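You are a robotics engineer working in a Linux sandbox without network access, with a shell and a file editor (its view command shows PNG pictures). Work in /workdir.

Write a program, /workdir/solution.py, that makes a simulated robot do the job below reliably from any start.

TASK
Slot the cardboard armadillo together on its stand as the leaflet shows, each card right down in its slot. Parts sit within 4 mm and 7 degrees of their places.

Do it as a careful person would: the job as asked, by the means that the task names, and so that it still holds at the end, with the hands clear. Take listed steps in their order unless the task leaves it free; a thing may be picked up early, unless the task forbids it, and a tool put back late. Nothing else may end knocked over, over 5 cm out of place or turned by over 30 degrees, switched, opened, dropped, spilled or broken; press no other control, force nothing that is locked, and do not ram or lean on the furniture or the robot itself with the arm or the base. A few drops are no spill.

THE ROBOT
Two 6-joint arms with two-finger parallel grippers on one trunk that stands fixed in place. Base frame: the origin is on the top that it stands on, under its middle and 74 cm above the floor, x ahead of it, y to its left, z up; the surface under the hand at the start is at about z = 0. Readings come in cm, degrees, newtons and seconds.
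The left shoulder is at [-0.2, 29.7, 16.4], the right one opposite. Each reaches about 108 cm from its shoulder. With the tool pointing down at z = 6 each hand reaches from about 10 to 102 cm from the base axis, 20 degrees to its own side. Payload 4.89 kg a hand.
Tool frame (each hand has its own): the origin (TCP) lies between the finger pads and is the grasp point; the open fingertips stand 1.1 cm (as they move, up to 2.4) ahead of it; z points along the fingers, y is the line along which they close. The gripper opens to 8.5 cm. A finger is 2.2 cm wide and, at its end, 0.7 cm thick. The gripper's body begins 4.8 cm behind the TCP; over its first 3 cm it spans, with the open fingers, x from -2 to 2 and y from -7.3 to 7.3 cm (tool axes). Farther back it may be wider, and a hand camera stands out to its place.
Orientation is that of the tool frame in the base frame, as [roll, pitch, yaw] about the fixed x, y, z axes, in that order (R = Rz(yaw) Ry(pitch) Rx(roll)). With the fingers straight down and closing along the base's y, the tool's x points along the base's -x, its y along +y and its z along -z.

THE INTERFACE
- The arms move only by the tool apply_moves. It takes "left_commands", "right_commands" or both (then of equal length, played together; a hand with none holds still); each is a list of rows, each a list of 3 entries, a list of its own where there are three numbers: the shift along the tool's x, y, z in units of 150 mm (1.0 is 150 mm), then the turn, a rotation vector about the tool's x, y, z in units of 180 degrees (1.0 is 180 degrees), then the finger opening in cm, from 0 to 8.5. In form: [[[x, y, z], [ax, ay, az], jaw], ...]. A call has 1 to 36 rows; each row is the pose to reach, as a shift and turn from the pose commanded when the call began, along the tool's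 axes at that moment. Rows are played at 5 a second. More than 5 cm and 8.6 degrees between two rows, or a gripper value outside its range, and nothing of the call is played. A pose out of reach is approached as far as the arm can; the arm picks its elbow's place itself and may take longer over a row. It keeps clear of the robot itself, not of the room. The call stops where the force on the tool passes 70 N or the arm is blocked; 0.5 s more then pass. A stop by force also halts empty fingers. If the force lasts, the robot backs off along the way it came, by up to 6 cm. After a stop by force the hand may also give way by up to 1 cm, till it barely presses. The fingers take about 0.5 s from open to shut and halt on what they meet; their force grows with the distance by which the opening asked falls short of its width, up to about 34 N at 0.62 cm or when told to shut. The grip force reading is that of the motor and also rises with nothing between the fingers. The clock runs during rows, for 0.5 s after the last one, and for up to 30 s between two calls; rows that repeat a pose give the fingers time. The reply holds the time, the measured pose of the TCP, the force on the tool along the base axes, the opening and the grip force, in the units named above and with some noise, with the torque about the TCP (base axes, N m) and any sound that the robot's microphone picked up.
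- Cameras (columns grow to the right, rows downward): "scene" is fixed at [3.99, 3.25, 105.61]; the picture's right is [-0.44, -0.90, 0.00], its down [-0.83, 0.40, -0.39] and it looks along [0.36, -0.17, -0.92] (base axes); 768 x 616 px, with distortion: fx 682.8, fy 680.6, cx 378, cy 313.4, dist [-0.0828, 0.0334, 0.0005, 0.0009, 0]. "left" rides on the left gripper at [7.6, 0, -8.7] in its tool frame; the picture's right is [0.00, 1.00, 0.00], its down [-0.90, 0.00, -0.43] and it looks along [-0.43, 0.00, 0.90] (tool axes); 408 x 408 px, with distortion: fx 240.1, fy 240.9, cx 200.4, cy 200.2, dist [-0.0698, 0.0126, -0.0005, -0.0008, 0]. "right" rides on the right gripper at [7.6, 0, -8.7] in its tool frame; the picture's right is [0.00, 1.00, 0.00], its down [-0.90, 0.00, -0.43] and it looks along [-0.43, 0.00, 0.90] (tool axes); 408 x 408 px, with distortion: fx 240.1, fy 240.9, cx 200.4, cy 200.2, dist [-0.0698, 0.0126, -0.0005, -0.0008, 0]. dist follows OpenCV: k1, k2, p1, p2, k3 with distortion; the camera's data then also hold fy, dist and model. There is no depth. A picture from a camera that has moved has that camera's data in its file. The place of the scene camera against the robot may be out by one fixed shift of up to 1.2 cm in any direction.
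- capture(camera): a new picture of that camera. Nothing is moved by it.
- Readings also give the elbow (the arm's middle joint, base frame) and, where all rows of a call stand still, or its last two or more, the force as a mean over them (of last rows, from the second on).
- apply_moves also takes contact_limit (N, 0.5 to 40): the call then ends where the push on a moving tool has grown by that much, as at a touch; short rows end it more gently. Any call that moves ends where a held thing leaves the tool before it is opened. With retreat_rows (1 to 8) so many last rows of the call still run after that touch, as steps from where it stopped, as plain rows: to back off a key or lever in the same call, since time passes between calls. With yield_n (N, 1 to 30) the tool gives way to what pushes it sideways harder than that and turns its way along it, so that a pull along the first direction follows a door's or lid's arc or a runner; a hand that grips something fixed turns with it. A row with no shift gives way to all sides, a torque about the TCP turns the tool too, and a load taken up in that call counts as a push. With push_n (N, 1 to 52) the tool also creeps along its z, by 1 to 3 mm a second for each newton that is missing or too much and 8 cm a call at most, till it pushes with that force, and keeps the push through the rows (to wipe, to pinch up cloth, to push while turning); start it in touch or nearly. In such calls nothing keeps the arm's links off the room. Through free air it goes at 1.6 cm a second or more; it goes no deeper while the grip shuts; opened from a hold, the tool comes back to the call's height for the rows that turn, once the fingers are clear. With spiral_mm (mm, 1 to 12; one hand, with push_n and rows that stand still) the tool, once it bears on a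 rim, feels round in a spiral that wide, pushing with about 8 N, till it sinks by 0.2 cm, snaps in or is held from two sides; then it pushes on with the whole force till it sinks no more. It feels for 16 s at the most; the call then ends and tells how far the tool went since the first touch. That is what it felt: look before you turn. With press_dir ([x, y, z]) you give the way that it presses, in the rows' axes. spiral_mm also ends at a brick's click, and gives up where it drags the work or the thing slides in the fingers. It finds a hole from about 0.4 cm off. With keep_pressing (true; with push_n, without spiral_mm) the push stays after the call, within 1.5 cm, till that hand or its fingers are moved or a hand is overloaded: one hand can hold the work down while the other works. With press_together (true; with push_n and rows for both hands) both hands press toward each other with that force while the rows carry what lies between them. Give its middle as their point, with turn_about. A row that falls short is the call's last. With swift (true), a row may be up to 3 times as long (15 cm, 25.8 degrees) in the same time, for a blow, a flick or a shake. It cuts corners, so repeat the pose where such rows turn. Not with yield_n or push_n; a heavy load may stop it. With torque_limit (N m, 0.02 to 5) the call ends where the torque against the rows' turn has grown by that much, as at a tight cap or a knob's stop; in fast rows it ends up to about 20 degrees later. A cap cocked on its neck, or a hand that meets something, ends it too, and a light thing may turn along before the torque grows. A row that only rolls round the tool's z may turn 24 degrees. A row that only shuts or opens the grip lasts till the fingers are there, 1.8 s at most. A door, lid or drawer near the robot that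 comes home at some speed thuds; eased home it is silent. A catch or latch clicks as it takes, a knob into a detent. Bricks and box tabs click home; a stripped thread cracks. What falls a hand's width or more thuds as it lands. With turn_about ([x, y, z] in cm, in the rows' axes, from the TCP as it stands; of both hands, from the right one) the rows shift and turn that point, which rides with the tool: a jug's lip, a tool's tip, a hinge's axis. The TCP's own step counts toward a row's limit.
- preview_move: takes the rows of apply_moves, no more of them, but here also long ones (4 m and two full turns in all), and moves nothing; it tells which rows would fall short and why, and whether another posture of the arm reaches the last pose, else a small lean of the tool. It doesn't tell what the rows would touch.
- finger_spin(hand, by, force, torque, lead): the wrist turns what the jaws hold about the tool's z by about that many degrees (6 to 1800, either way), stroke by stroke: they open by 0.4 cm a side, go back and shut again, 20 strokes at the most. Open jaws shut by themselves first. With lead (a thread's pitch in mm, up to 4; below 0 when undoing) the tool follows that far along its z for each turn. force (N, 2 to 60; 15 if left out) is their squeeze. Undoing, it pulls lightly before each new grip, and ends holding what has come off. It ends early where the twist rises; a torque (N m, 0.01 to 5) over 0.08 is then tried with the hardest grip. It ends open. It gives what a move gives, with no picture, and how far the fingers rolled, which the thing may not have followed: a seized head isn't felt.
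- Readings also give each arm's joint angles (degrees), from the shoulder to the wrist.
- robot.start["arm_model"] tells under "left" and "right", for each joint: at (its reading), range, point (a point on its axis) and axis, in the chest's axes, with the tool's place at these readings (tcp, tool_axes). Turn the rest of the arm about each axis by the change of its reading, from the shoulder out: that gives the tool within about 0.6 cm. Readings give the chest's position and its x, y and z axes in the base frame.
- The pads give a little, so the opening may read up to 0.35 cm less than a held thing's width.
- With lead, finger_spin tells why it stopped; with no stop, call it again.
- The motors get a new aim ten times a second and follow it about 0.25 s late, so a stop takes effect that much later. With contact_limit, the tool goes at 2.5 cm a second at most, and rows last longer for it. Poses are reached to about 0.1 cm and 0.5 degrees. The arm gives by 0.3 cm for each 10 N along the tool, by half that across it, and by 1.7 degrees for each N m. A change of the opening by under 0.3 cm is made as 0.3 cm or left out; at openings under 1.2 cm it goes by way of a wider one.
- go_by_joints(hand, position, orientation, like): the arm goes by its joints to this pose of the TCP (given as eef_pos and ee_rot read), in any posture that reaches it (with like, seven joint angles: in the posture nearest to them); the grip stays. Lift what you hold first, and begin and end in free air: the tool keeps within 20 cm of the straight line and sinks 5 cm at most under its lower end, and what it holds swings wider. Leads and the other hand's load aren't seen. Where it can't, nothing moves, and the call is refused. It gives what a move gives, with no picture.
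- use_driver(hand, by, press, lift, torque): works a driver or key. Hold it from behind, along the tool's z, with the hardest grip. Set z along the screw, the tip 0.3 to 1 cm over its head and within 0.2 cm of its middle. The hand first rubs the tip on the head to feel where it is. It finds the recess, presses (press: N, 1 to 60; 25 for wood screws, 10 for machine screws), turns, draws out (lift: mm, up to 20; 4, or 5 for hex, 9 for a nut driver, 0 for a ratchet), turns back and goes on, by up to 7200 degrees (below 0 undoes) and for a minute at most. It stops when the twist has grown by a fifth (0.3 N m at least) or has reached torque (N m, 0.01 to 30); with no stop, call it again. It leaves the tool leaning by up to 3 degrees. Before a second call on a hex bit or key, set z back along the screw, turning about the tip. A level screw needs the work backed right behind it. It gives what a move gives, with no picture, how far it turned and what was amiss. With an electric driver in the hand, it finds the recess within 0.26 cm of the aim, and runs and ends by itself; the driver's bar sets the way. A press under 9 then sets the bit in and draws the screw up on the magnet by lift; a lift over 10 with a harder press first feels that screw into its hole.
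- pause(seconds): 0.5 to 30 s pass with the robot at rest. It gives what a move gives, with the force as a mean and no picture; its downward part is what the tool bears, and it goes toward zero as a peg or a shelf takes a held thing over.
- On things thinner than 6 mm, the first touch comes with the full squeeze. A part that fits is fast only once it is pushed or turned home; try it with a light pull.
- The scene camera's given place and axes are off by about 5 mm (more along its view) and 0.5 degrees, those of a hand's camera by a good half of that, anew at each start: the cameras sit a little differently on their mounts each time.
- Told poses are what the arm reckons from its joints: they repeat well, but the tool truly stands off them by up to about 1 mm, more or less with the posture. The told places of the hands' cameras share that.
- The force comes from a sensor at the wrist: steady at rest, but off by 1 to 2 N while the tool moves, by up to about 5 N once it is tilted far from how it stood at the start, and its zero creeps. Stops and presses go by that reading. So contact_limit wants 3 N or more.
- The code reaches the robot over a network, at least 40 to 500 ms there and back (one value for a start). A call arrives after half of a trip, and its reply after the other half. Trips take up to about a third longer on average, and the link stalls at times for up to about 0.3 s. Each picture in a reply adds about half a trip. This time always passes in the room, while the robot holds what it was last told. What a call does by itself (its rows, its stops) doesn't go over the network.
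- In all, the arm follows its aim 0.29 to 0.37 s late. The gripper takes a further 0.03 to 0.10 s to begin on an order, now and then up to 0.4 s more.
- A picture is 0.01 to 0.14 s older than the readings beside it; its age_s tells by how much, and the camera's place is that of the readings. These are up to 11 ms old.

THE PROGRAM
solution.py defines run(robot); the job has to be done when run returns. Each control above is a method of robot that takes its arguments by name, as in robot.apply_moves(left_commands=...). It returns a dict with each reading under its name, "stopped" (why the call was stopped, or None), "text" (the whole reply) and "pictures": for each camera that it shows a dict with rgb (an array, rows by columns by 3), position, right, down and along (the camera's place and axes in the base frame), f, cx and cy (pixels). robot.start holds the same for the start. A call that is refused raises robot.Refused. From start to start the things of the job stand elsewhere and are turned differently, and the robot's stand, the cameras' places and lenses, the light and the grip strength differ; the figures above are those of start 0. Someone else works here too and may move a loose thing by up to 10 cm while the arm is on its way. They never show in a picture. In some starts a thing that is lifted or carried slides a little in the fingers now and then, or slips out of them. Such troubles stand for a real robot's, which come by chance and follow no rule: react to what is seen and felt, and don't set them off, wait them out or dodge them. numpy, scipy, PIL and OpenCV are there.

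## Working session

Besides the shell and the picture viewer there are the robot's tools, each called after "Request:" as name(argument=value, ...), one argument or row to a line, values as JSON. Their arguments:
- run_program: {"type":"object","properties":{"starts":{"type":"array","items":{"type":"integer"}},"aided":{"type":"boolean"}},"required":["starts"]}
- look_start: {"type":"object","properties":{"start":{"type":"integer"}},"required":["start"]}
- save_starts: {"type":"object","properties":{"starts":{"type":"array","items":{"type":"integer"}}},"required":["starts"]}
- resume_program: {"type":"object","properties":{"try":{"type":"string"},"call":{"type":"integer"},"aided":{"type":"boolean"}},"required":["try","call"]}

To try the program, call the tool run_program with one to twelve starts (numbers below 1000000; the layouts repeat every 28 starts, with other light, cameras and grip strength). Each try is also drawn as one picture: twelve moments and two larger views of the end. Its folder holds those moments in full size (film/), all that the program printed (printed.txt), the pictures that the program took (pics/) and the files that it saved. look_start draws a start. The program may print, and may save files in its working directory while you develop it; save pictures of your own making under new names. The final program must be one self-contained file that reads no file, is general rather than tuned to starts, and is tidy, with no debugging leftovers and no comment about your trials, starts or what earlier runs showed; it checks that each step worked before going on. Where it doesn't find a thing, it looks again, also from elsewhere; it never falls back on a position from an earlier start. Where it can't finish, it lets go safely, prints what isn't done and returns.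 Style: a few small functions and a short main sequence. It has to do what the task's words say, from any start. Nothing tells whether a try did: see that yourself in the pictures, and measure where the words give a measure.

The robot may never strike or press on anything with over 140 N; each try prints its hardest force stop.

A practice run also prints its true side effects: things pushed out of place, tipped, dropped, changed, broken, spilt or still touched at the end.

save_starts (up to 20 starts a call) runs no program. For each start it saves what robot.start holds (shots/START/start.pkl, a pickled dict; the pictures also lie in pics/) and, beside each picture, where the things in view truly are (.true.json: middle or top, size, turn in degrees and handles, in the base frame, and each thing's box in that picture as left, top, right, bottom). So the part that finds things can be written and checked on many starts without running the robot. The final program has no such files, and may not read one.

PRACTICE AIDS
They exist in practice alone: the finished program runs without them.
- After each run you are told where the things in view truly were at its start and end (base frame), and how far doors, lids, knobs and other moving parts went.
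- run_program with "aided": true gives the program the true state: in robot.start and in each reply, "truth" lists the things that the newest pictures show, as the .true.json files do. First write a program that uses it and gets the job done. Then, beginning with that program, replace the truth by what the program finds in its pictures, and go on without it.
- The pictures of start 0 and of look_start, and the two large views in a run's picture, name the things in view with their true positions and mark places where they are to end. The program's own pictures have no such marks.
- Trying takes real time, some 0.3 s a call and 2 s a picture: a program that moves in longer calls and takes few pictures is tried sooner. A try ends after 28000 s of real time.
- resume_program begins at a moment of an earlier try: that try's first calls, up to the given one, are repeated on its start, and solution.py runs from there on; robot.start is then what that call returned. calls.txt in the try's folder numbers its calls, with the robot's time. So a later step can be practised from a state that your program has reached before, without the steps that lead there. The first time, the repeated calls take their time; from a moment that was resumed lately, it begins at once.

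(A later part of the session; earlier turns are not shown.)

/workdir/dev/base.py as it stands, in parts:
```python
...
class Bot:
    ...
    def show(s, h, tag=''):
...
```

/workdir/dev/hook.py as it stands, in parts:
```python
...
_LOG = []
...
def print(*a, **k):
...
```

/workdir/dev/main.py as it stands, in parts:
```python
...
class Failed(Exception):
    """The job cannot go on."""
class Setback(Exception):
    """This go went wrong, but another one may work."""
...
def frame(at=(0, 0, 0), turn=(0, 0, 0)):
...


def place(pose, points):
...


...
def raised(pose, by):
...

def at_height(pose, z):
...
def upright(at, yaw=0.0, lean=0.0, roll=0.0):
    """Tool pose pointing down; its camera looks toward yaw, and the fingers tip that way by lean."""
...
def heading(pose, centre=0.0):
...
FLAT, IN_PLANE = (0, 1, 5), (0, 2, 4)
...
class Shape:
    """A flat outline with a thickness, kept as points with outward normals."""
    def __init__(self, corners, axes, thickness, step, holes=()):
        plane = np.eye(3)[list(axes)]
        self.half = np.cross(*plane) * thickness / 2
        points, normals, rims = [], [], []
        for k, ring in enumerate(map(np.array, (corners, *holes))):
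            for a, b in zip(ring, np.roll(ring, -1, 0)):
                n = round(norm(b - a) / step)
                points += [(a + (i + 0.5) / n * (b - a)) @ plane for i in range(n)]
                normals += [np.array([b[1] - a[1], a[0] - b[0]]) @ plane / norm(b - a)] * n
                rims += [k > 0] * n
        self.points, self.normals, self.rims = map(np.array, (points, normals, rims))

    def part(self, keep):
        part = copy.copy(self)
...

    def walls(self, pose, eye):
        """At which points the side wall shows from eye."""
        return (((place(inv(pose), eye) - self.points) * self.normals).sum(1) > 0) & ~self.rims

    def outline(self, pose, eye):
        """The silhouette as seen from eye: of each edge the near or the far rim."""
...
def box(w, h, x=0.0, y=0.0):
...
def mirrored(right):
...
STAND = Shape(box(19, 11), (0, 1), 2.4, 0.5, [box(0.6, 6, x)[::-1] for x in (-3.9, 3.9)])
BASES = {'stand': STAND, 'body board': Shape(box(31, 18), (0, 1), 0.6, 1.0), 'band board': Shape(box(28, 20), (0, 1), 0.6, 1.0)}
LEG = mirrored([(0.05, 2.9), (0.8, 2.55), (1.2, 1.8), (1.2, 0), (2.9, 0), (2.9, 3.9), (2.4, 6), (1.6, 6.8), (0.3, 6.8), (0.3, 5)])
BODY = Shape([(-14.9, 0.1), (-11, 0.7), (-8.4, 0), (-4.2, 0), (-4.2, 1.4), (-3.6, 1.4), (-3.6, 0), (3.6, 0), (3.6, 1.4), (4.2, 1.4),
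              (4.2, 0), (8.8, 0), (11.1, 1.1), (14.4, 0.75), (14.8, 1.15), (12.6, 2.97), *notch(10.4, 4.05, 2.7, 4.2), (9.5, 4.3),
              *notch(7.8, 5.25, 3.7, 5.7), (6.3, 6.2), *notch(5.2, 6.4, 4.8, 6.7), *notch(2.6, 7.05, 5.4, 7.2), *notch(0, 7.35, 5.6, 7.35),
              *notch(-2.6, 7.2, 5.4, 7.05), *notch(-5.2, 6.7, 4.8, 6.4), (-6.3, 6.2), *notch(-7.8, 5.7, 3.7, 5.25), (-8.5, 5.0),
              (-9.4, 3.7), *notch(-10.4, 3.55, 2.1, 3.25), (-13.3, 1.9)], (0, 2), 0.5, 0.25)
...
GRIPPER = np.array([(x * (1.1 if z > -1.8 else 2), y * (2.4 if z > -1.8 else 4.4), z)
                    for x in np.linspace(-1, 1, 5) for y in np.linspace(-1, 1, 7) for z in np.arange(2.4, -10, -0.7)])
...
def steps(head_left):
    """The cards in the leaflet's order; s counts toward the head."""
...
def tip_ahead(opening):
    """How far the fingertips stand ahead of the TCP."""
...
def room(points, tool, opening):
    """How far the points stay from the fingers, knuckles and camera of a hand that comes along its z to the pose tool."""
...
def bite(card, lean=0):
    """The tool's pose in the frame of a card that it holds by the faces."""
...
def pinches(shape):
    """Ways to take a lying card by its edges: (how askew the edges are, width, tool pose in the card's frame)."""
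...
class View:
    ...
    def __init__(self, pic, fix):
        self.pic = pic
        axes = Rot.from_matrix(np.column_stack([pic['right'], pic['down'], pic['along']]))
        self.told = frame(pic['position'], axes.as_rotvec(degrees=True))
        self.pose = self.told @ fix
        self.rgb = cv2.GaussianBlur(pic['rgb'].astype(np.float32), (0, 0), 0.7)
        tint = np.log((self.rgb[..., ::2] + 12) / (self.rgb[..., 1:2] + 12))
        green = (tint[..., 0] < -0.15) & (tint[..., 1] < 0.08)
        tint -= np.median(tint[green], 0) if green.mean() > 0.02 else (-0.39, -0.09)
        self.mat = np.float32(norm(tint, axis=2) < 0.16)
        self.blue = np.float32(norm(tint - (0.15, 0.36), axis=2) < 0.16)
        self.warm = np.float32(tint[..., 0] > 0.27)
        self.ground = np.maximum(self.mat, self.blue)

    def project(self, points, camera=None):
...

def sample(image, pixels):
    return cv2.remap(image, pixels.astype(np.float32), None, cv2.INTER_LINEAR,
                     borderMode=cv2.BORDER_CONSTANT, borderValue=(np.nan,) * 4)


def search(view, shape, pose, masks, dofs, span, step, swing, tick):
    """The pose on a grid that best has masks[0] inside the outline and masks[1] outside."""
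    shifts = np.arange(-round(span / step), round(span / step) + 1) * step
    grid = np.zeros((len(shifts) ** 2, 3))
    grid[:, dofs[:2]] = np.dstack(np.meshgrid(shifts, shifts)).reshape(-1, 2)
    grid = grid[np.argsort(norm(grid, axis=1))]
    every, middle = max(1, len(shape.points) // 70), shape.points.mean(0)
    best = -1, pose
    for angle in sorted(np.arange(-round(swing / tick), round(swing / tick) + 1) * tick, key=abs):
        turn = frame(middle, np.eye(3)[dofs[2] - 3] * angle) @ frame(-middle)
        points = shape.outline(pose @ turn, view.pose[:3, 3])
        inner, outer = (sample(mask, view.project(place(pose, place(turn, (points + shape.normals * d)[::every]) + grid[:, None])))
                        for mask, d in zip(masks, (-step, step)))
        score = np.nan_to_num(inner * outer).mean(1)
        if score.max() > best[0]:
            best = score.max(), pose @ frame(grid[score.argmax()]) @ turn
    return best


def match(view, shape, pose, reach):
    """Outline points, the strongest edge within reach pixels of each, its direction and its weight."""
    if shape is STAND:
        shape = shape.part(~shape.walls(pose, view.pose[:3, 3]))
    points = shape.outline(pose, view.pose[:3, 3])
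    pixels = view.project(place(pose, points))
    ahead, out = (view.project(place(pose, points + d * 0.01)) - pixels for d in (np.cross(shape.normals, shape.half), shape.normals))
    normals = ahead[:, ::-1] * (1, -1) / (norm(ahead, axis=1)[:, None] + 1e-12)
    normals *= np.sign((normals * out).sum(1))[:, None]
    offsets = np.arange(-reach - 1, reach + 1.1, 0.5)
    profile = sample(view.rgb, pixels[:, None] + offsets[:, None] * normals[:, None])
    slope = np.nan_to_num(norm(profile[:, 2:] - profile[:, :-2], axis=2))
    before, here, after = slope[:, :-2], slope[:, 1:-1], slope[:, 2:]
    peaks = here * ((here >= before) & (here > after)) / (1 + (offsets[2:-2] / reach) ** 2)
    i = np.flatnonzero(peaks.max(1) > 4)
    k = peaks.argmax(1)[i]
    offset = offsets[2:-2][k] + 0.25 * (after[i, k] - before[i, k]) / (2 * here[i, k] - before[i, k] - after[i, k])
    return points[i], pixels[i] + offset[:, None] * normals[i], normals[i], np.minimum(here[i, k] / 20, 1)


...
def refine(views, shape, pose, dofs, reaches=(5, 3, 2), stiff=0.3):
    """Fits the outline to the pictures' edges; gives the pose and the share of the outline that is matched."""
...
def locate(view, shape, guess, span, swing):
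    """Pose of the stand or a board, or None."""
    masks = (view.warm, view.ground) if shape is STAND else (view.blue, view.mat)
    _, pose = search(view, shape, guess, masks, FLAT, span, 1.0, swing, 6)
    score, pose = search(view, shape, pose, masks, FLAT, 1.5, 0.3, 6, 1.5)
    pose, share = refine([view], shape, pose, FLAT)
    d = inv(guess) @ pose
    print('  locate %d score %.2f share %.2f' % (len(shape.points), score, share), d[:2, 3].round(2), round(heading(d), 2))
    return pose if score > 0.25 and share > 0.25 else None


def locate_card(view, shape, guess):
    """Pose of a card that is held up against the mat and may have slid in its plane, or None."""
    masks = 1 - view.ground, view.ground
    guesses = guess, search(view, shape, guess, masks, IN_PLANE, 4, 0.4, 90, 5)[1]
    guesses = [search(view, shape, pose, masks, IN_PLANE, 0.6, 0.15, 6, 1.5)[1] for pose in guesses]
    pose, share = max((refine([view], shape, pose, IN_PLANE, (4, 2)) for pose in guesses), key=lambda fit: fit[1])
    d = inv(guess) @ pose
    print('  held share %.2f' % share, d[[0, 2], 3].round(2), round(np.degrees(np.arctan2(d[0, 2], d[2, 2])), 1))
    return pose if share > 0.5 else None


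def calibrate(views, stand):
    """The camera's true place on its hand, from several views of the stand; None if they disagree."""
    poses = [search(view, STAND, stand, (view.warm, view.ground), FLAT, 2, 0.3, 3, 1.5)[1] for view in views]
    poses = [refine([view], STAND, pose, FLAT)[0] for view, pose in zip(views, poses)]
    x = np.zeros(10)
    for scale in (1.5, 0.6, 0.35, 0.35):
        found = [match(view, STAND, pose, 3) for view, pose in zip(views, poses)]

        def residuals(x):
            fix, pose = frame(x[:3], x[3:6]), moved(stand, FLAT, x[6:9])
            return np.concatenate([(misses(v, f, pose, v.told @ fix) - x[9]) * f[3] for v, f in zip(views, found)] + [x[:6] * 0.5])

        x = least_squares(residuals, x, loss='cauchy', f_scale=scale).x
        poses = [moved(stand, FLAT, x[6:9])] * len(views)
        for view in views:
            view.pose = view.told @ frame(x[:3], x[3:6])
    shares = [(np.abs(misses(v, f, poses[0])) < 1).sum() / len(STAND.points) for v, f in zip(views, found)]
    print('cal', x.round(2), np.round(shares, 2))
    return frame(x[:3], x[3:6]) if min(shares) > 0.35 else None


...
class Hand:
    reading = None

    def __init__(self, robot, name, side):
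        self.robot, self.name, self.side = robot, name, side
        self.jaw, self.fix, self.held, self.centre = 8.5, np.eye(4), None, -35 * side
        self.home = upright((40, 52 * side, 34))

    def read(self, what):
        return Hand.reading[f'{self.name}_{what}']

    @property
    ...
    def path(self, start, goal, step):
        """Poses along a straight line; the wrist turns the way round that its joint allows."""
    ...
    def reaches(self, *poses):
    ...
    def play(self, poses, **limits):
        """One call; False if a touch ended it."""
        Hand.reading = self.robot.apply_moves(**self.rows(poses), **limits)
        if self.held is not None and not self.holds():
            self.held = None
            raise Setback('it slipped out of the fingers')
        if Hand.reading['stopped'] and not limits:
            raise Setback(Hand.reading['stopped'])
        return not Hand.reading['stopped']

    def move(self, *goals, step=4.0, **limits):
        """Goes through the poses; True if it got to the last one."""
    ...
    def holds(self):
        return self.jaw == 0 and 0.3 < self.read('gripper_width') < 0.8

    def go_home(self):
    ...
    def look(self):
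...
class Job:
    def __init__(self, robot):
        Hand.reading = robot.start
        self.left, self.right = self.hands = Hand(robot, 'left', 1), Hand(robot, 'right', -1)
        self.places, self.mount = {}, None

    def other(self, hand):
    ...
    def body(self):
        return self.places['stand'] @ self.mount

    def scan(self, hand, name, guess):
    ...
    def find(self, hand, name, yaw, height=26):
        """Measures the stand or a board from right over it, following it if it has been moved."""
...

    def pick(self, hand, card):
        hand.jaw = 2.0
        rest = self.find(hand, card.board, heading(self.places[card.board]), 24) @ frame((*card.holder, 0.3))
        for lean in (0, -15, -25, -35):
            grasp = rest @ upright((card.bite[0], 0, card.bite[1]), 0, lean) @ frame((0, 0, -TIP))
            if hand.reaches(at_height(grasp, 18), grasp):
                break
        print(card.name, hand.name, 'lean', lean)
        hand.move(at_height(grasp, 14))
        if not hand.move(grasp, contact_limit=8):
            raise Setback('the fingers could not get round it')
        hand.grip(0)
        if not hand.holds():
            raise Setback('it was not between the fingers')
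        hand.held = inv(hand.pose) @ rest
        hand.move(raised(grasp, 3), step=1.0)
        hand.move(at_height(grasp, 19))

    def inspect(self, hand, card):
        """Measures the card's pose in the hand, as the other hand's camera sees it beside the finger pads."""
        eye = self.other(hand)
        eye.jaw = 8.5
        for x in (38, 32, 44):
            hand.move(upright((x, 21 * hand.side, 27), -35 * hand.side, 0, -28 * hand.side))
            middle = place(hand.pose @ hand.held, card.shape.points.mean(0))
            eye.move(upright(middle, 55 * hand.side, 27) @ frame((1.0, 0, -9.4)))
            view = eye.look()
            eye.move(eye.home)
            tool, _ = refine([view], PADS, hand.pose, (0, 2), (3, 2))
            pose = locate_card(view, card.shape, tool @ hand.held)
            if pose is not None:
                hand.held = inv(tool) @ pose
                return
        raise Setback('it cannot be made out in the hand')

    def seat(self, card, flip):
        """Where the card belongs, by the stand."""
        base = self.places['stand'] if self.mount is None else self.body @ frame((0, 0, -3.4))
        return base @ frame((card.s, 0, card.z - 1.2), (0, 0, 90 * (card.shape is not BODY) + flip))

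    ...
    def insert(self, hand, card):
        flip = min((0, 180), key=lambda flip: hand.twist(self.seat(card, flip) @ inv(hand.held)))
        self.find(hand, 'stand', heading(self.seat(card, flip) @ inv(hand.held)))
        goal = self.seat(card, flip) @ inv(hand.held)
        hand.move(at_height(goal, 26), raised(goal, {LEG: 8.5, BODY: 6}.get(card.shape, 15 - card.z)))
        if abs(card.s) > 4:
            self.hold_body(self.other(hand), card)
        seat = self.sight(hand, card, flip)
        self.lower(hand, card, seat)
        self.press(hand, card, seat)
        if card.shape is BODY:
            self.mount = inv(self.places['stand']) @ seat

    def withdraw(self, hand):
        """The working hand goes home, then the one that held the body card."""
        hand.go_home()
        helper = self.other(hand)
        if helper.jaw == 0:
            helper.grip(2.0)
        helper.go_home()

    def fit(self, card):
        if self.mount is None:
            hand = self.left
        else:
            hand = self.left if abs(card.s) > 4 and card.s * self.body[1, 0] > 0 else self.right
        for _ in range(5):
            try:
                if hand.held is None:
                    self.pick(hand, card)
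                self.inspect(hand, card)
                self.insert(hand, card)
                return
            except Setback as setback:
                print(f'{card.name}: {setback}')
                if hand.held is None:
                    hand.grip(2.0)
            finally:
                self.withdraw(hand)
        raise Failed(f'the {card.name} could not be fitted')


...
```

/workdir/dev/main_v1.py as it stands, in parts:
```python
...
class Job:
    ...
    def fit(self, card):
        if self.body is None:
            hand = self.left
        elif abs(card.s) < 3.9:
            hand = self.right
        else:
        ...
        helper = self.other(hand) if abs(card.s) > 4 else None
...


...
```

```bash
cd /workdir; python3 - <<'E'
import re
s=open('/workdir/dev/main.py').read()
def sub(a,b,n=1):
    global s
    assert s.count(a)>=1,a
    s=s.replace(a,b)

sub('''        self.points, self.normals, self.rims = map(np.array, (points, normals, rims))
''','''        self.points, self.normals, self.rims = map(np.array, (points, normals, rims))
        self.middle = self.points.mean(0)
''')
sub('''    def walls(self, pose, eye):''','''    def edges(self, pose):
        return place(pose, np.vstack([self.points + self.half, self.points - self.half]))

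    def walls(self, pose, eye):''')
sub('''LEG = mirrored(''','''HOLDER = Shape(box(3.3, 2.2), (0, 1), 1.3, 0.5)
LEG = mirrored(''')
sub('''        tint -= np.median(tint[green], 0) if green.mean() > 0.02 else (-0.39, -0.09)
''','''        tint -= np.median(tint[green], 0) if green.mean() > 0.02 else (-0.39, -0.09)
        self.tint = tint
''')
sub('''

def sample(image''','''
    def covered(self, shape, pose):
        hull = cv2.convexHull(self.project(shape.edges(pose)).round().astype(np.int32))
        return cv2.dilate(cv2.fillConvexPoly(np.zeros(self.mat.shape, np.uint8), hull, 1), None) > 0

    def strays(self, things):
        """Masks of what is neither ground nor one of the known things, and of the rest."""
        known = self.ground > 0
        for shape, pose in things:
            area = self.covered(shape, pose)
            if shape is STAND and area.any():
                area &= norm(self.tint - np.median(self.tint[area], 0), axis=2) < 0.12
            known |= area
        return np.float32(~known), np.float32(known)


def sample(image''')
a=s.index('def search('); b=s.index('def match(')
s=s[:a]+'''def search(masked, shape, pose, dofs, span, step, swing, tick):
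    """The pose on a grid that best has, for each (view, mask, mask), the first inside the outline and the second outside."""
    shifts = np.arange(-round(span / step), round(span / step) + 1) * step
    grid = np.zeros((len(shifts) ** 2, 3))
    grid[:, dofs[:2]] = np.dstack(np.meshgrid(shifts, shifts)).reshape(-1, 2)
    grid = grid[np.argsort(norm(grid, axis=1))]
    every, best = max(1, len(shape.points) // 70), (-1, pose)
    for angle in sorted(np.arange(-round(swing / tick), round(swing / tick) + 1) * tick, key=abs):
        turn, score = frame(shape.middle, np.eye(3)[dofs[2] - 3] * angle) @ frame(-shape.middle), 0
        for view, *masks in masked:
            points = shape.outline(pose @ turn, view.pose[:3, 3])
            inner, outer = (sample(mask, view.project(place(pose, place(turn, (points + shape.normals * d)[::every]) + grid[:, None])))
                            for mask, d in zip(masks, (-step, step)))
            score += np.nan_to_num(inner * outer).mean(1) / len(masked)
        if score.max() > best[0]:
            best = score.max(), pose @ frame(grid[score.argmax()]) @ turn
    return best


'''+s[b:]
sub('''    masks = (view.warm, view.ground) if shape is STAND else (view.blue, view.mat)
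    _, pose = search(view, shape, guess, masks, FLAT, span, 1.0, swing, 6)
    score, pose = search(view, shape, pose, masks, FLAT, 1.5, 0.3, 6, 1.5)
''','''    masked = [(view, view.warm, view.ground) if shape is STAND else (view, view.blue, view.mat)]
    _, pose = search(masked, shape, guess, FLAT, span, 1.0, swing, 6)
    score, pose = search(masked, shape, pose, FLAT, 1.5, 0.3, 6, 1.5)
''')
sub('''    masks = 1 - view.ground, view.ground
    guesses = guess, search(view, shape, guess, masks, IN_PLANE, 4, 0.4, 90, 5)[1]
    guesses = [search(view, shape, pose, masks, IN_PLANE, 0.6, 0.15, 6, 1.5)[1] for pose in guesses]
''','''    masked = [(view, *view.strays([]))]
    guesses = guess, search(masked, shape, guess, IN_PLANE, 4, 0.4, 90, 5)[1]
    guesses = [search(masked, shape, pose, IN_PLANE, 0.6, 0.15, 6, 1.5)[1] for pose in guesses]
''')
sub('search(view, STAND, stand, (view.warm, view.ground), FLAT','search([(view, view.warm, view.ground)], STAND, stand, FLAT')
sub('''def calibrate(views, stand):''','''def locate_fallen(views, shape, spot, things, standing):
    """Pose of a card that lies or leans near spot, or stands about as in one of the given poses; None if it doesn't show."""
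    def lying(at, way, tilt):
        return frame(at, (0, 0, way)) @ frame(turn=(90 - tilt, 0, 0)) @ frame(-shape.middle)

    masked = [(view, *view.strays(things)) for view in views]
    x, y, _ = place(search(masked, shape, lying((*spot[:2], 1), 0, 0), IN_PLANE, 20, 0.8, 180, 15)[1], shape.middle)
    slopes = [(0, 0)] + [(way, tilt) for way in range(0, 360, 45) for tilt in (25, 50, 75)]
    guesses = [lying((x, y, floor + shape.middle[2] * np.sin(np.radians(tilt))), way, tilt + over)
               for way, tilt in slopes for floor in (0.5, 2.6) for over in ((0, 180) if shape is BODY else (0,))]
    rough = [search(masked, shape, pose, IN_PLANE, 2, 0.4, 180, 10) for pose in guesses]
    rough = sorted(rough, key=lambda fit: -fit[0])[:6] + [search(masked, shape, pose, IN_PLANE, 2, 0.25, 20, 5) for pose in standing]
    fits = [refine(views, shape, pose, range(6), (6, 4, 3, 2)) for _, pose in rough]
    pose, share = max(fits, key=lambda fit: fit[1])
    print('  fallen share %.2f' % share, place(pose, shape.middle).round(2), 'tilt %.0f' % np.degrees(np.arccos(abs(pose[2, 1]))))
    return pose if share > 0.45 else None


def calibrate(views, stand):''')

sub('''    reading = None
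''','''    reading = None
    spot = None  # where the card in work was last held or seen, once it has left its holder
''')
sub('''        self.home = upright((40, 52 * side, 34))
''','''        self.home, self.ahead = upright((40, 52 * side, 34)), upright((56, 38 * side, 42))
''')
sub('''        if self.held is not None and not self.holds():
            self.held = None
            raise Setback('it slipped out of the fingers')
''','''        if self.held is not None:
            Hand.spot = self.pose[:3, 3]
            if not self.holds():
                self.held = None
                raise Setback('it slipped out of the fingers')
''')
sub('''        return self.jaw == 0 and 0.3 < self.read('gripper_width') < 0.8
''','''        width = self.read('gripper_width')
        return 0.3 < width < 0.8 if self.jaw == 0 else width > self.jaw + 0.1 and self.read('grasp_force') > 6
''')
sub('''        self.places, self.mount = {}, None
''','''        self.places, self.fitted = {}, {}
''')
sub('''        return self.places['stand'] @ self.mount
''','''        return self.places['stand'] @ self.fitted['body card'] if 'body card' in self.fitted else None

    def rest(self, card):
        return self.places[card.board] @ frame((*card.holder, 0.3))

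    def clutter(self, card):
        """Shape and pose of all that stands about, but for this card."""
        things = [(STAND, self.places['stand'])]
        for other in steps(True):
            things += [(HOLDER, self.rest(other) @ frame((x, 0, 0.65))) for x in ((-6, 6) if other.shape is BODY else (0,))]
            if other.name in self.fitted:
                things.append((other.shape, self.places['stand'] @ self.fitted[other.name]))
            elif other.name != card.name:
                things.append((other.shape, self.rest(other)))
        return things
''')
s=s.replace('self.mount is None','self.body is None')
sub('''        if card.shape is BODY:
            self.mount = inv(self.places['stand']) @ seat
''','''        self.fitted[card.name] = inv(self.places['stand']) @ seat
''')
sub("card.shape.points.mean(0)","card.shape.middle")
a=s.index('    def pick(self'); b=s.index('    def inspect(self')
s=s[:a]+'''    def make_way(self, hand, pose):
        """Turns the other arm's shoulder away from where this hand is to reach."""
        if pose[0, 3] < 36 and pose[1, 3] * hand.side < -10:
            self.other(hand).move(self.other(hand).ahead)

    def take(self, hand, rest, grasp):
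        """Grips a standing card by its faces and lifts it."""
        hand.jaw = 2.0
        hand.move(at_height(grasp, 19), grasp @ frame((0, 0, -7)))
        if not hand.move(grasp, contact_limit=8):
            raise Setback('the fingers could not get round it')
        hand.grip(0)
        if not hand.holds():
            raise Setback('it was not between the fingers')
        hand.held = inv(hand.pose) @ rest
        hand.move(raised(grasp, 3), step=1.0)
        hand.move(frame((np.clip(32 - grasp[0, 3], 0, 5), 0, 0)) @ at_height(grasp, 19))

    def pick(self, hand, card):
        hand.jaw = 2.0
        self.find(hand, card.board, heading(self.places[card.board]), 24)
        rest = self.rest(card)
        hand.move(upright((36, 0.7 * rest[1, 3], 22)))
        self.make_way(hand, rest)
        for lean in (0, -15, -25, -35):
            if hand.reaches(rest @ bite(card, lean)):
                break
        print(card.name, hand.name, 'lean', lean)
        self.take(hand, rest, rest @ bite(card, lean))

    def seek(self, hand, card):
        """Pose of a card that has fallen."""
        hand.jaw = 8.5
        for x, y in ((0, 0), (0, 0), (0, 14), (0, -14), (14, 0), (-14, 0)):
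            spot, views = Hand.spot + (x, y, 0), []
            over = (np.clip(spot[0], 27, 46), np.clip(spot[1], -34, 34), 23)
            for yaw in (-100, 0, 100):
                hand.move(upright(over, hand.centre + yaw))
                views.append(hand.look())
            pose = locate_fallen(views, card.shape, spot, self.clutter(card), [self.rest(card)])
            if pose is not None:
                Hand.spot = place(pose, card.shape.middle)
                if norm(Hand.spot[:2] - spot[:2]) < 7:
                    return pose
        raise Failed(f'the {card.name} has fallen and is nowhere to be seen')

    def plan_pinch(self, hand, card, pose):
        """Tool pose in the card's frame and width of the best edge grip that leaves room for the other hand, or None."""
        points = np.vstack([shape.edges(at) for shape, at in self.clutter(card)])
        points = place(inv(pose), points[norm(points - Hand.spot, axis=1) < 16])
        mirror = np.diag([1, -np.sign(pose[2, 1]), 1, 1]) if False else None
        plans = []
        for askew, width, grip in pinches(card.shape):
            if (pose @ grip)[2, 2] > 0:
                grip = np.diag([1, -1, 1, 1]) @ grip @ np.diag([-1, 1, 1, 1])
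            taker = frame(turn=(0, 0, 180 * (grip[1, 2] * hand.side > 0))) @ bite(card)
            free = room(np.vstack([points, (99, 0, 0)]), grip, min(width + 0.8, 8.5))
            near = room(place(taker, GRIPPER), grip, width)
            if free > 0.1 and near > 0.25:
                plans.append((askew + 8 * max(0, 1 - free) + 3 * max(0, 1.5 - near) + abs(place(inv(grip), card.shape.middle)[0]) / 2, width, grip, taker))
        plans.sort(key=lambda plan: plan[0])
        print('  plans', len(plans), [round(p[0]) for p in plans[:1]])
        return next((plan[1:] for plan in plans[:60:3] if hand.reaches(pose @ plan[2])), None)

    def pinch(self, hand, pose, grip, width):
        """Takes a lying card by its edges and lifts it."""
        grasp = pose @ grip
        hand.jaw = min(width + 0.8, 8.5)
        advance = tip_ahead(width) - tip_ahead(hand.jaw)
        hand.move(at_height(grasp, 20), grasp @ frame((0, 0, -8)))
        hand.move(grasp @ frame((0, 0, -1)), contact_limit=6)
        hand.move(grasp @ frame((0, 0, advance + 0.3)), step=0.2, contact_limit=3)
        short = advance - (inv(grasp) @ hand.pose)[2, 3]
        print('  touch %.2f' % short, hand.read('contact_force'))
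        if short > 0.4:
            raise Setback('the fingers could not get round its edges')
        hand.move(hand.pose @ frame((0, 0, -advance)))
        while not hand.holds() or hand.read('grasp_force') < 15:
            if hand.jaw < width - 1:
                raise Setback('it was not between the fingers')
            hand.grip(hand.jaw - 0.35)
        print('  pinched', round(width, 2), hand.read('gripper_width'), hand.read('grasp_force'), hand.read('contact_force'))
        hand.held = inv(hand.pose) @ pose
        hand.move(grasp @ frame((0, 0, -3)), step=1.0)
        hand.move(at_height(grasp @ frame((0, 0, -3)), 20))

    def hand_over(self, giver, hand, taker):
        """The giver holds the card out by its edges, and the hand takes it by its faces."""
        grasp = upright((32, 4 * hand.side, 26), -20 * hand.side, 0, -45 * hand.side)
        offer = grasp @ inv(taker) @ inv(giver.held)
        giver.move(at_height(giver.pose, offer[2, 3]), offer)
        hand.jaw = 2.0
        hand.move(raised(grasp @ frame((0, 0, -16)), 0), grasp @ frame((0, 0, -6)))
        if not hand.move(grasp, contact_limit=6):
            raise Setback('the hands could not meet')
        hand.grip(0)
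        if not hand.holds():
            raise Setback('the hand missed it')
        giver.grip(min(giver.jaw + 1.5, 8.5))
        hand.held = inv(taker)
        giver.move(giver.pose @ frame((0, 0, -8)))
        giver.go_home()

    def retrieve(self, hand, card):
        """Gets a fallen card back into the hand."""
        giver = self.other(hand)
        pose = self.seek(giver, card)
        if abs(pose[2, 1]) < 0.25 and pose[2, 2] > 0.9:
            giver.go_home()
            pose = pose @ frame(turn=(0, 0, 180 * (pose[0, 0] < 0)))
            return self.take(hand, pose, pose @ bite(card))
        self.make_way(giver, pose)
        plan = self.plan_pinch(giver, card, pose) if abs(pose[2, 1]) > 0.65 else None
        if plan is None:
            raise Failed(f'the {card.name} lies where it cannot be taken')
        width, grip, taker = plan
        self.pinch(giver, pose, grip, width)
        self.hand_over(giver, hand, taker)

'''+s[b:]
sub('''        mirror = np.diag([1, -np.sign(pose[2, 1]), 1, 1]) if False else None
''','')
sub('''        if helper.jaw == 0:
            helper.grip(2.0)
''','''        if helper.holds():
            helper.grip(min(helper.jaw + 2, 8.5))
''')
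sub('''        for _ in range(5):
            try:
                if hand.held is None:
                    self.pick(hand, card)
''','''        Hand.spot = None
        for _ in range(6):
            try:
                if Hand.spot is None:
                    self.pick(hand, card)
                elif hand.held is None:
                    self.retrieve(hand, card)
''')
sub('''                if hand.held is None:
                    hand.grip(2.0)
''','''                if hand.held is None and hand.jaw == 0:
                    hand.grip(2.0)
''')
open('/workdir/dev/main.py','w').write(s)
E
cat > dev/drop.py <<'E'


# ======== development: drops made on purpose, to practise the recovery
_DROP = dict(left=None, job=None, rng=None)
_play = Hand.play
def _dropping_play(self, poses, **limits):
    D = _DROP
    if self.held is not None and self.jaw == 0 and D['left'] is not None and not limits:
        if D['left'] < len(poses):
            k = D['left']; D['left'] = None
            rows = self.rows(poses[:k + 2])
            for r in rows[self.name + '_commands'][k:]: r[2] = 1.6
            self.robot.apply_moves(**rows)
            Hand.reading = self.robot.apply_moves(**{self.name + '_commands': [[[0, 0, 0], [0, 0, 0], 0]] * 4})
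            f = _sys._getframe(1); st = []
            while f: st.append(f.f_code.co_name); f = f.f_back
            print('DROP', [x for x in st if x in ('take', 'inspect', 'find', 'insert')][0], self.pose[:3, 3].round(1))
            return _play(self, [self.pose])
        D['left'] -= len(poses)
    return _play(self, poses, **limits)
Hand.play = _dropping_play
_fit = Job.fit
def _dropping_fit(self, card):
    D = _DROP
    if D['rng'] is None: D['rng'] = np.random.default_rng(SEED + int(abs(Hand.reading['left_eef_pos'][0] + self.places['stand'][0, 3] + self.places['stand'][1, 3]) * 10) // 10)
    first = card.shape in (LEG, BODY)
    D['left'] = int(D['rng'].integers(0, 42)) if D['rng'].random() < (P_FIRST if first else P_REST) else None
    try: _fit(self, card)
    except Failed as e:
        print('GAVE UP', e)
        if first: raise
        for h in self.hands:
            if h.held is not None: h.move(upright((48, 56 * h.side, 20))); h.grip(2.0); h.go_home()
        self.fitted[card.name] = frame((0, 0, -50))
Job.fit = _dropping_fit
_lf = locate_fallen
def locate_fallen(views, shape, spot, things, standing):
    r = _lf(views, shape, spot, things, standing)
    name = [k for k, v in globals().items() if v is shape][0]
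    _LOG.append(('fallen', name, [(v.pic, v.pose) for v in views], spot, [([k for k, v in globals().items() if v is s][0], p) for s, p in things], standing, r, Hand.reading.get('truth')))
    return r
E
cat > dev/mkd.sh <<'E'
#!/bin/sh
# mkd.sh SEED P_FIRST P_REST
cd /workdir; (cat dev/main.py dev/hook.py; echo "SEED, P_FIRST, P_REST = $1, $2, $3"; cat dev/drop.py) > solution.py; python3 -c "import ast;ast.parse(open('solution.py').read())"
E
sh dev/mkd.sh 1 0.0 1.0; python3 -c "
import sys;sys.path.insert(0,'dev');import main"
```

```text
(no output)
```

Request:
run_program(
  starts=[4,5,8,12,16,22],
  aided=true,
)

```text
start 4: the program ran to its end; ended at 1607 s after 573 calls; force stops 0; side effects: none; picture: runs/021_start4/film.png
truly, at the start (base frame, cm): slotted stand middle [29.6, -2.1, 1.2], turned 96.0 degrees; leg card middle [34.0, 20.0, 4.0], turned -90.0 degrees; leg card middle [34.0, 14.5, 4.0], turned -90.0 degrees; small gold band middle [35.0, -25.5, 3.7], turned -81.0 degrees; large gold band middle [36.5, -35.0, 4.8], turned -81.0 degrees; large silver band middle [22.7, -37.1, 5.0], turned -81.0 degrees; small silver band middle [21.2, -27.6, 4.4], turned -81.0 degrees; small gold band middle [35.7, -30.2, 3.7], turned -81.0 degrees; ear card middle [22.0, 20.0, 3.9], turned -90.0 degrees; black tail ring middle [22.0, 14.5, 2.9], turned -90.0 degrees; long body card middle [27.9, 26.0, 4.3], turned -180.0 degrees; armadillo leaflet middle [56.4, -8.3, 13.3], turned -89.0 degrees; band board middle [29.2, -33.7, 1.0], turned -81.0 degrees; body board middle [28.0, 20.0, 1.0], turned -90.0 degrees
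truly, at the end (base frame, cm): slotted stand middle [29.6, -2.1, 1.2], turned 96.0 degrees; leg card middle [29.2, 1.9, 4.4], turned -84.0 degrees; small gold band middle [40.3, -26.7, 0.9], turned -153.0 degrees; small silver band middle [30.2, -7.2, 9.1], turned -85.0 degrees; large gold band middle [29.9, -4.6, 9.3], turned -85.0 degrees; large silver band middle [29.7, -2.0, 9.3], turned -84.0 degrees; large gold band middle [41.8, -5.3, 0.3], turned 161.0 degrees; small silver band middle [31.6, 19.3, 2.1], turned -82.0 degrees; ear card middle [35.2, 8.3, 1.9], turned 33.0 degrees; black tail ring middle [26.3, 9.5, 2.2], turned -94.0 degrees; long body card middle [29.6, -1.9, 8.3], turned 96.0 degrees; red painting t-shirt middle [26.9, 53.7, 3.2], its own corners (two of the hem, then the upper outer ends) [[26.4, 61.6, 0.1], [27.4, 54.4, 0.1], [17.1, 48.8, 0.1], [34.6, 59.2, 0.1]], the middle of its top edge [24.7, 45.4, 0.5], 21% lying open; band board middle [29.2, -33.7, 1.0], turned -81.0 degrees; yellow duster middle [19.2, -67.8, 1.5], its own corners [[28.6, -74.1, 0.1], [25.9, -59.0, 2.0], [9.4, -63.0, 0.1], [16.9, -78.4, 0.1]], 30% lying open

start 5: the program ran to its end; ended at 1386 s after 543 calls; force stops 0; side effects: none; picture: runs/021_start5/film.png
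truly, at the start (base frame, cm): slotted stand middle [41.9, -0.7, 1.2], turned -33.0 degrees; leg card middle [43.9, 29.7, 4.0], turned -89.0 degrees; leg card middle [44.0, 24.2, 4.0], turned -89.0 degrees; small gold band middle [47.4, -19.1, 3.7], turned -96.0 degrees; small silver band middle [33.0, -22.5, 4.4], turned -96.0 degrees; large gold band middle [46.5, -28.6, 4.8], turned -96.0 degrees; large silver band middle [32.5, -27.3, 5.0], turned -96.0 degrees; large gold band middle [32.1, -32.0, 4.8], turned -96.0 degrees; small silver band middle [33.5, -17.7, 4.4], turned -96.0 degrees; small gold band middle [46.9, -23.8, 3.7], turned -96.0 degrees; ear card middle [31.9, 29.5, 3.9], turned -89.0 degrees; black tail ring middle [32.0, 24.0, 2.9], turned -89.0 degrees; long body card middle [37.7, 35.6, 4.3], turned -179.0 degrees; armadillo leaflet middle [66.0, 3.8, 13.3], turned -89.0 degrees; body board middle [37.9, 29.6, 1.0], turned -89.0 degrees; band board middle [39.7, -25.5, 1.0], turned -96.0 degrees
truly, at the end (base frame, cm): slotted stand middle [42.0, -0.7, 1.2], turned -33.0 degrees; leg card middle [45.2, -2.8, 4.4], turned 147.0 degrees; small gold band middle [35.5, 3.6, 8.7], turned 147.0 degrees; small silver band middle [46.3, -3.5, 9.1], turned -34.0 degrees; large gold band middle [40.0, -11.4, 0.3], turned -53.0 degrees; large silver band middle [42.0, -0.7, 9.3], turned -35.0 degrees; large gold band middle [39.8, 0.8, 9.3], turned -33.0 degrees; small silver band middle [37.6, 2.2, 9.1], turned 146.0 degrees; small gold band middle [48.5, -4.9, 8.9], turned -33.0 degrees; ear card middle [50.8, -6.4, 9.1], turned 147.0 degrees; black tail ring middle [33.2, 5.1, 7.5], turned 147.0 degrees; long body card middle [41.9, -0.6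, 8.3], turned 147.0 degrees; red painting t-shirt middle [36.9, 63.7, 3.2], its own corners (two of the hem, then the upper outer ends) [[36.4, 71.6, 0.1], [37.4, 64.4, 0.1], [27.1, 58.8, 0.1], [44.6, 69.2, 0.1]], the middle of its top edge [34.7, 55.4, 0.5], 21% lying open; yellow duster middle [29.2, -57.8, 1.5], its own corners [[38.6, -64.1, 0.1], [35.9, -49.0, 2.0], [19.4, -53.0, 0.1], [26.9, -68.4, 0.1]], 30% lying open; body board middle [37.9, 29.4, 1.0], turned -89.0 degrees; band board middle [39.7, -25.6, 1.0], turned -95.0 degrees

start 8: the program ran to its end; ended at 893 s after 362 calls; force stops 0; side effects: none; picture: runs/021_start8/film.png
truly, at the start (base frame, cm): slotted stand middle [39.3, -11.6, 1.2], turned -19.0 degrees; leg card middle [43.6, 15.5, 4.0], turned -93.0 degrees; leg card middle [43.4, 10.0, 4.0], turned -93.0 degrees; small gold band middle [44.7, -26.1, 3.7], turned -88.0 degrees; small silver band middle [30.9, -31.4, 4.4], turned -88.0 degrees; large gold band middle [45.0, -35.7, 4.8], turned -88.0 degrees; large silver band middle [31.0, -36.2, 5.0], turned -88.0 degrees; large gold band middle [31.2, -41.0, 4.8], turned -88.0 degrees; small silver band middle [30.7, -26.6, 4.4], turned -88.0 degrees; small gold band middle [44.9, -30.9, 3.7], turned -88.0 degrees; ear card middle [31.6, 16.0, 3.9], turned -93.0 degrees; black tail ring middle [31.4, 10.5, 2.9], turned -93.0 degrees; long body card middle [37.8, 21.7, 4.3], turned 177.0 degrees; armadillo leaflet middle [66.2, -7.7, 13.3], turned -89.0 degrees; band board middle [37.9, -33.6, 1.0], turned -88.0 degrees; body board middle [37.6, 15.7, 1.0], turned -93.0 degrees
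truly, at the end (base frame, cm): slotted stand middle [38.9, -11.4, 1.2], turned -21.0 degrees; leg card middle [39.0, 0.2, 3.2], turned 160.0 degrees; leg card middle [46.1, -0.9, 6.4], turned 159.0 degrees; small gold band middle [49.3, -19.8, 0.3], turned -68.0 degrees; small silver band middle [41.1, -23.8, 1.5], turned -72.0 degrees; large gold band middle [46.9, 4.0, 5.0], turned -20.0 degrees; large silver band middle [44.6, 4.8, 4.2], turned -17.0 degrees; large gold band middle [35.1, -12.7, 2.7], turned -146.0 degrees; small gold band middle [44.8, -30.9, 3.7], turned -88.0 degrees; ear card middle [31.6, 16.1, 3.9], turned -93.0 degrees; black tail ring middle [31.4, 10.6, 2.9], turned -93.0 degrees; long body card middle [44.1, 3.9, 4.4], turned 161.0 degrees; armadillo leaflet middle [66.2, -7.7, 13.3], turned -89.0 degrees; band board middle [37.9, -33.6, 1.0], turned -88.0 degrees; body board middle [37.6, 15.8, 1.0], turned -93.0 degrees

start 12: the program ran to its end; ended at 1143 s after 469 calls; force stops 0; side effects: ar band3 on the floor; ar body on the floor; picture: runs/021_start12/film.png
truly, at the start (base frame, cm): slotted stand middle [29.3, -3.9, 1.2], turned 37.0 degrees; leg card middle [39.0, 25.0, 4.0], turned -90.0 degrees; leg card middle [39.0, 19.5, 4.0], turned -90.0 degrees; small gold band middle [42.5, -22.3, 3.7], turned -90.0 degrees; small silver band middle [28.5, -27.2, 4.4], turned -90.0 degrees; large gold band middle [42.5, -31.9, 4.8], turned -90.0 degrees; large silver band middle [28.5, -32.0, 5.0], turned -90.0 degrees; large gold band middle [28.5, -36.8, 4.8], turned -90.0 degrees; small silver band middle [28.5, -22.4, 4.4], turned -90.0 degrees; small gold band middle [42.5, -27.1, 3.7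], turned -90.0 degrees; ear card middle [27.0, 25.0, 3.9], turned -90.0 degrees; black tail ring middle [27.0, 19.5, 2.9], turned -90.0 degrees; long body card middle [32.9, 31.0, 4.3], turned 180.0 degrees; armadillo leaflet middle [61.2, -2.6, 13.3], turned -91.0 degrees; body board middle [33.0, 25.0, 1.0], turned -90.0 degrees; band board middle [35.5, -29.5, 1.0], turned -90.0 degrees
truly, at the end (base frame, cm): slotted stand middle [29.4, -4.0, 1.2], turned 37.0 degrees; leg card middle [25.2, -4.8, 5.1], turned -143.0 degrees; leg card middle [33.2, -12.8, 0.3], turned 82.0 degrees; small gold band middle [42.5, -22.4, 3.7], turned -90.0 degrees; small silver band middle [31.1, -18.7, 1.6], turned 82.0 degrees; large gold band middle [48.7, -56.2, 4.2], turned 90.0 degrees; large gold band middle [24.6, -58.4, 2.6], turned -94.0 degrees; small gold band middle [42.5, -27.2, 3.7], turned -90.0 degrees; ear card middle [27.0, 25.0, 3.9], turned -90.0 degrees; black tail ring middle [27.0, 19.5, 2.9], turned -90.0 degrees; long body card middle [-44.7, -52.6, -72.0], turned -178.0 degrees; armadillo leaflet middle [61.2, -2.6, 13.3], turned -91.0 degrees; body board middle [33.0, 25.0, 1.0], turned -90.0 degrees; band board middle [35.5, -29.5, 1.0], turned -90.0 degrees
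CRASH

start 16: the program ran to its end; ended at 1767 s after 642 calls; force stops 0; side effects: none; picture: runs/021_start16/film.png
truly, at the start (base frame, cm): slotted stand middle [29.5, 0.8, 1.2], turned -163.0 degrees; leg card middle [34.0, 20.0, 4.0], turned -90.0 degrees; leg card middle [34.0, 14.5, 4.0], turned -90.0 degrees; small gold band middle [34.7, -27.9, 3.7], turned -88.0 degrees; small silver band middle [20.9, -33.2, 4.4], turned -88.0 degrees; large gold band middle [35.0, -37.5, 4.8], turned -88.0 degrees; large silver band middle [21.0, -38.0, 5.0], turned -88.0 degrees; large gold band middle [21.2, -42.8, 4.8], turned -88.0 degrees; small silver band middle [20.7, -28.4, 4.4], turned -88.0 degrees; small gold band middle [34.9, -32.7, 3.7], turned -88.0 degrees; ear card middle [22.0, 20.0, 3.9], turned -90.0 degrees; black tail ring middle [22.0, 14.5, 2.9], turned -90.0 degrees; long body card middle [27.9, 26.0, 4.3], turned 180.0 degrees; armadillo leaflet middle [55.1, -7.8, 13.3], turned -91.0 degrees; band board middle [27.9, -35.3, 1.0], turned -88.0 degrees
truly, at the end (base frame, cm): slotted stand middle [29.3, 1.1, 1.2], turned -162.0 degrees; leg card middle [25.6, 0.0, 4.4], turned -162.0 degrees; leg card middle [33.0, 2.3, 4.4], turned -162.0 degrees; small gold band middle [36.7, 3.5, 8.7], turned 17.0 degrees; small silver band middle [24.3, -0.4, 9.2], turned -162.0 degrees; large gold band middle [47.1, -40.6, 0.5], turned -178.0 degrees; large silver band middle [29.3, 1.1, 9.3], turned 17.0 degrees; large gold band middle [27.4, -7.2, 1.9], turned 108.0 degrees; small silver band middle [26.8, -28.2, 4.4], turned -86.0 degrees; small gold band middle [21.8, -1.2, 8.7], turned 18.0 degrees; ear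 card middle [39.3, 4.3, 9.1], turned -163.0 degrees; black tail ring middle [43.5, -33.9, 0.6], turned -178.0 degrees; long body card middle [29.2, 1.1, 8.3], turned -162.0 degrees; red painting t-shirt middle [26.9, 53.7, 3.2], its own corners (two of the hem, then the upper outer ends) [[26.4, 61.6, 0.1], [27.4, 54.4, 0.1], [17.1, 48.8, 0.1], [34.6, 59.2, 0.1]], the middle of its top edge [24.7, 45.4, 0.5], 21% lying open; band board middle [27.9, -35.1, 1.0], turned -88.0 degrees; yellow duster middle [19.2, -67.8, 1.5], its own corners [[28.6, -74.1, 0.1], [25.9, -59.1, 2.0], [9.4, -63.0, 0.1], [16.9, -78.4, 0.1]], 30% lying open

start 22: the program ran to its end; ended at 689 s after 284 calls; force stops 0; side effects: none; picture: runs/021_start22/film.png
truly, at the start (base frame, cm): slotted stand middle [34.3, -0.5, 1.2], turned -88.0 degrees; leg card middle [44.0, 30.0, 4.0], turned -90.0 degrees; leg card middle [44.0, 24.5, 4.0], turned -90.0 degrees; small gold band middle [46.4, -17.5, 3.7], turned -92.0 degrees; small silver band middle [32.3, -21.9, 4.4], turned -92.0 degrees; large gold band middle [46.2, -27.1, 4.8], turned -92.0 degrees; large silver band middle [32.2, -26.7, 5.0], turned -92.0 degrees; large gold band middle [32.1, -31.5, 4.8], turned -92.0 degrees; small silver band middle [32.4, -17.1, 4.4], turned -92.0 degrees; small gold band middle [46.3, -22.3, 3.7], turned -92.0 degrees; ear card middle [32.0, 30.0, 3.9], turned -90.0 degrees; black tail ring middle [32.0, 24.5, 2.9], turned -90.0 degrees; long body card middle [37.9, 36.0, 4.3], turned -180.0 degrees; armadillo leaflet middle [66.4, 0.5, 13.3], turned -89.0 degrees; band board middle [39.2, -24.5, 1.0], turned -92.0 degrees; body board middle [38.0, 30.0,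 1.0], turned -90.0 degrees
truly, at the end (base frame, cm): slotted stand middle [34.3, -0.5, 1.2], turned -89.0 degrees; leg card middle [34.2, 3.5, 4.4], turned -89.0 degrees; leg card middle [34.4, -4.3, 4.4], turned -89.0 degrees; small gold band middle [46.4, -17.5, 3.7], turned -91.0 degrees; small silver band middle [32.3, -21.9, 4.4], turned -91.0 degrees; large gold band middle [36.2, -5.0, 6.4], turned -83.0 degrees; large silver band middle [32.6, -16.2, 10.8], turned -58.0 degrees; large gold band middle [34.3, 0.6, 5.5], turned -88.0 degrees; small silver band middle [32.3, -17.4, 4.4], turned -91.0 degrees; small gold band middle [46.3, -22.3, 3.7], turned -91.0 degrees; ear card middle [32.0, 30.0, 3.9], turned -90.0 degrees; black tail ring middle [32.0, 24.5, 2.9], turned -90.0 degrees; long body card middle [34.0, -13.7, 5.2], turned 129.0 degrees; band board middle [39.2, -24.5, 1.0], turned -91.0 degrees; red painting t-shirt middle [36.9, 63.7, 3.2], its own corners (two of the hem, then the upper outer ends) [[36.4, 71.6, 0.1], [37.4, 64.4, 0.1], [27.1, 58.8, 0.1], [44.6, 69.2, 0.1]], the middle of its top edge [34.7, 55.4, 0.5], 21% lying open; armadillo leaflet middle [66.4, 0.5, 13.3], turned -89.0 degrees
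CRASH
```

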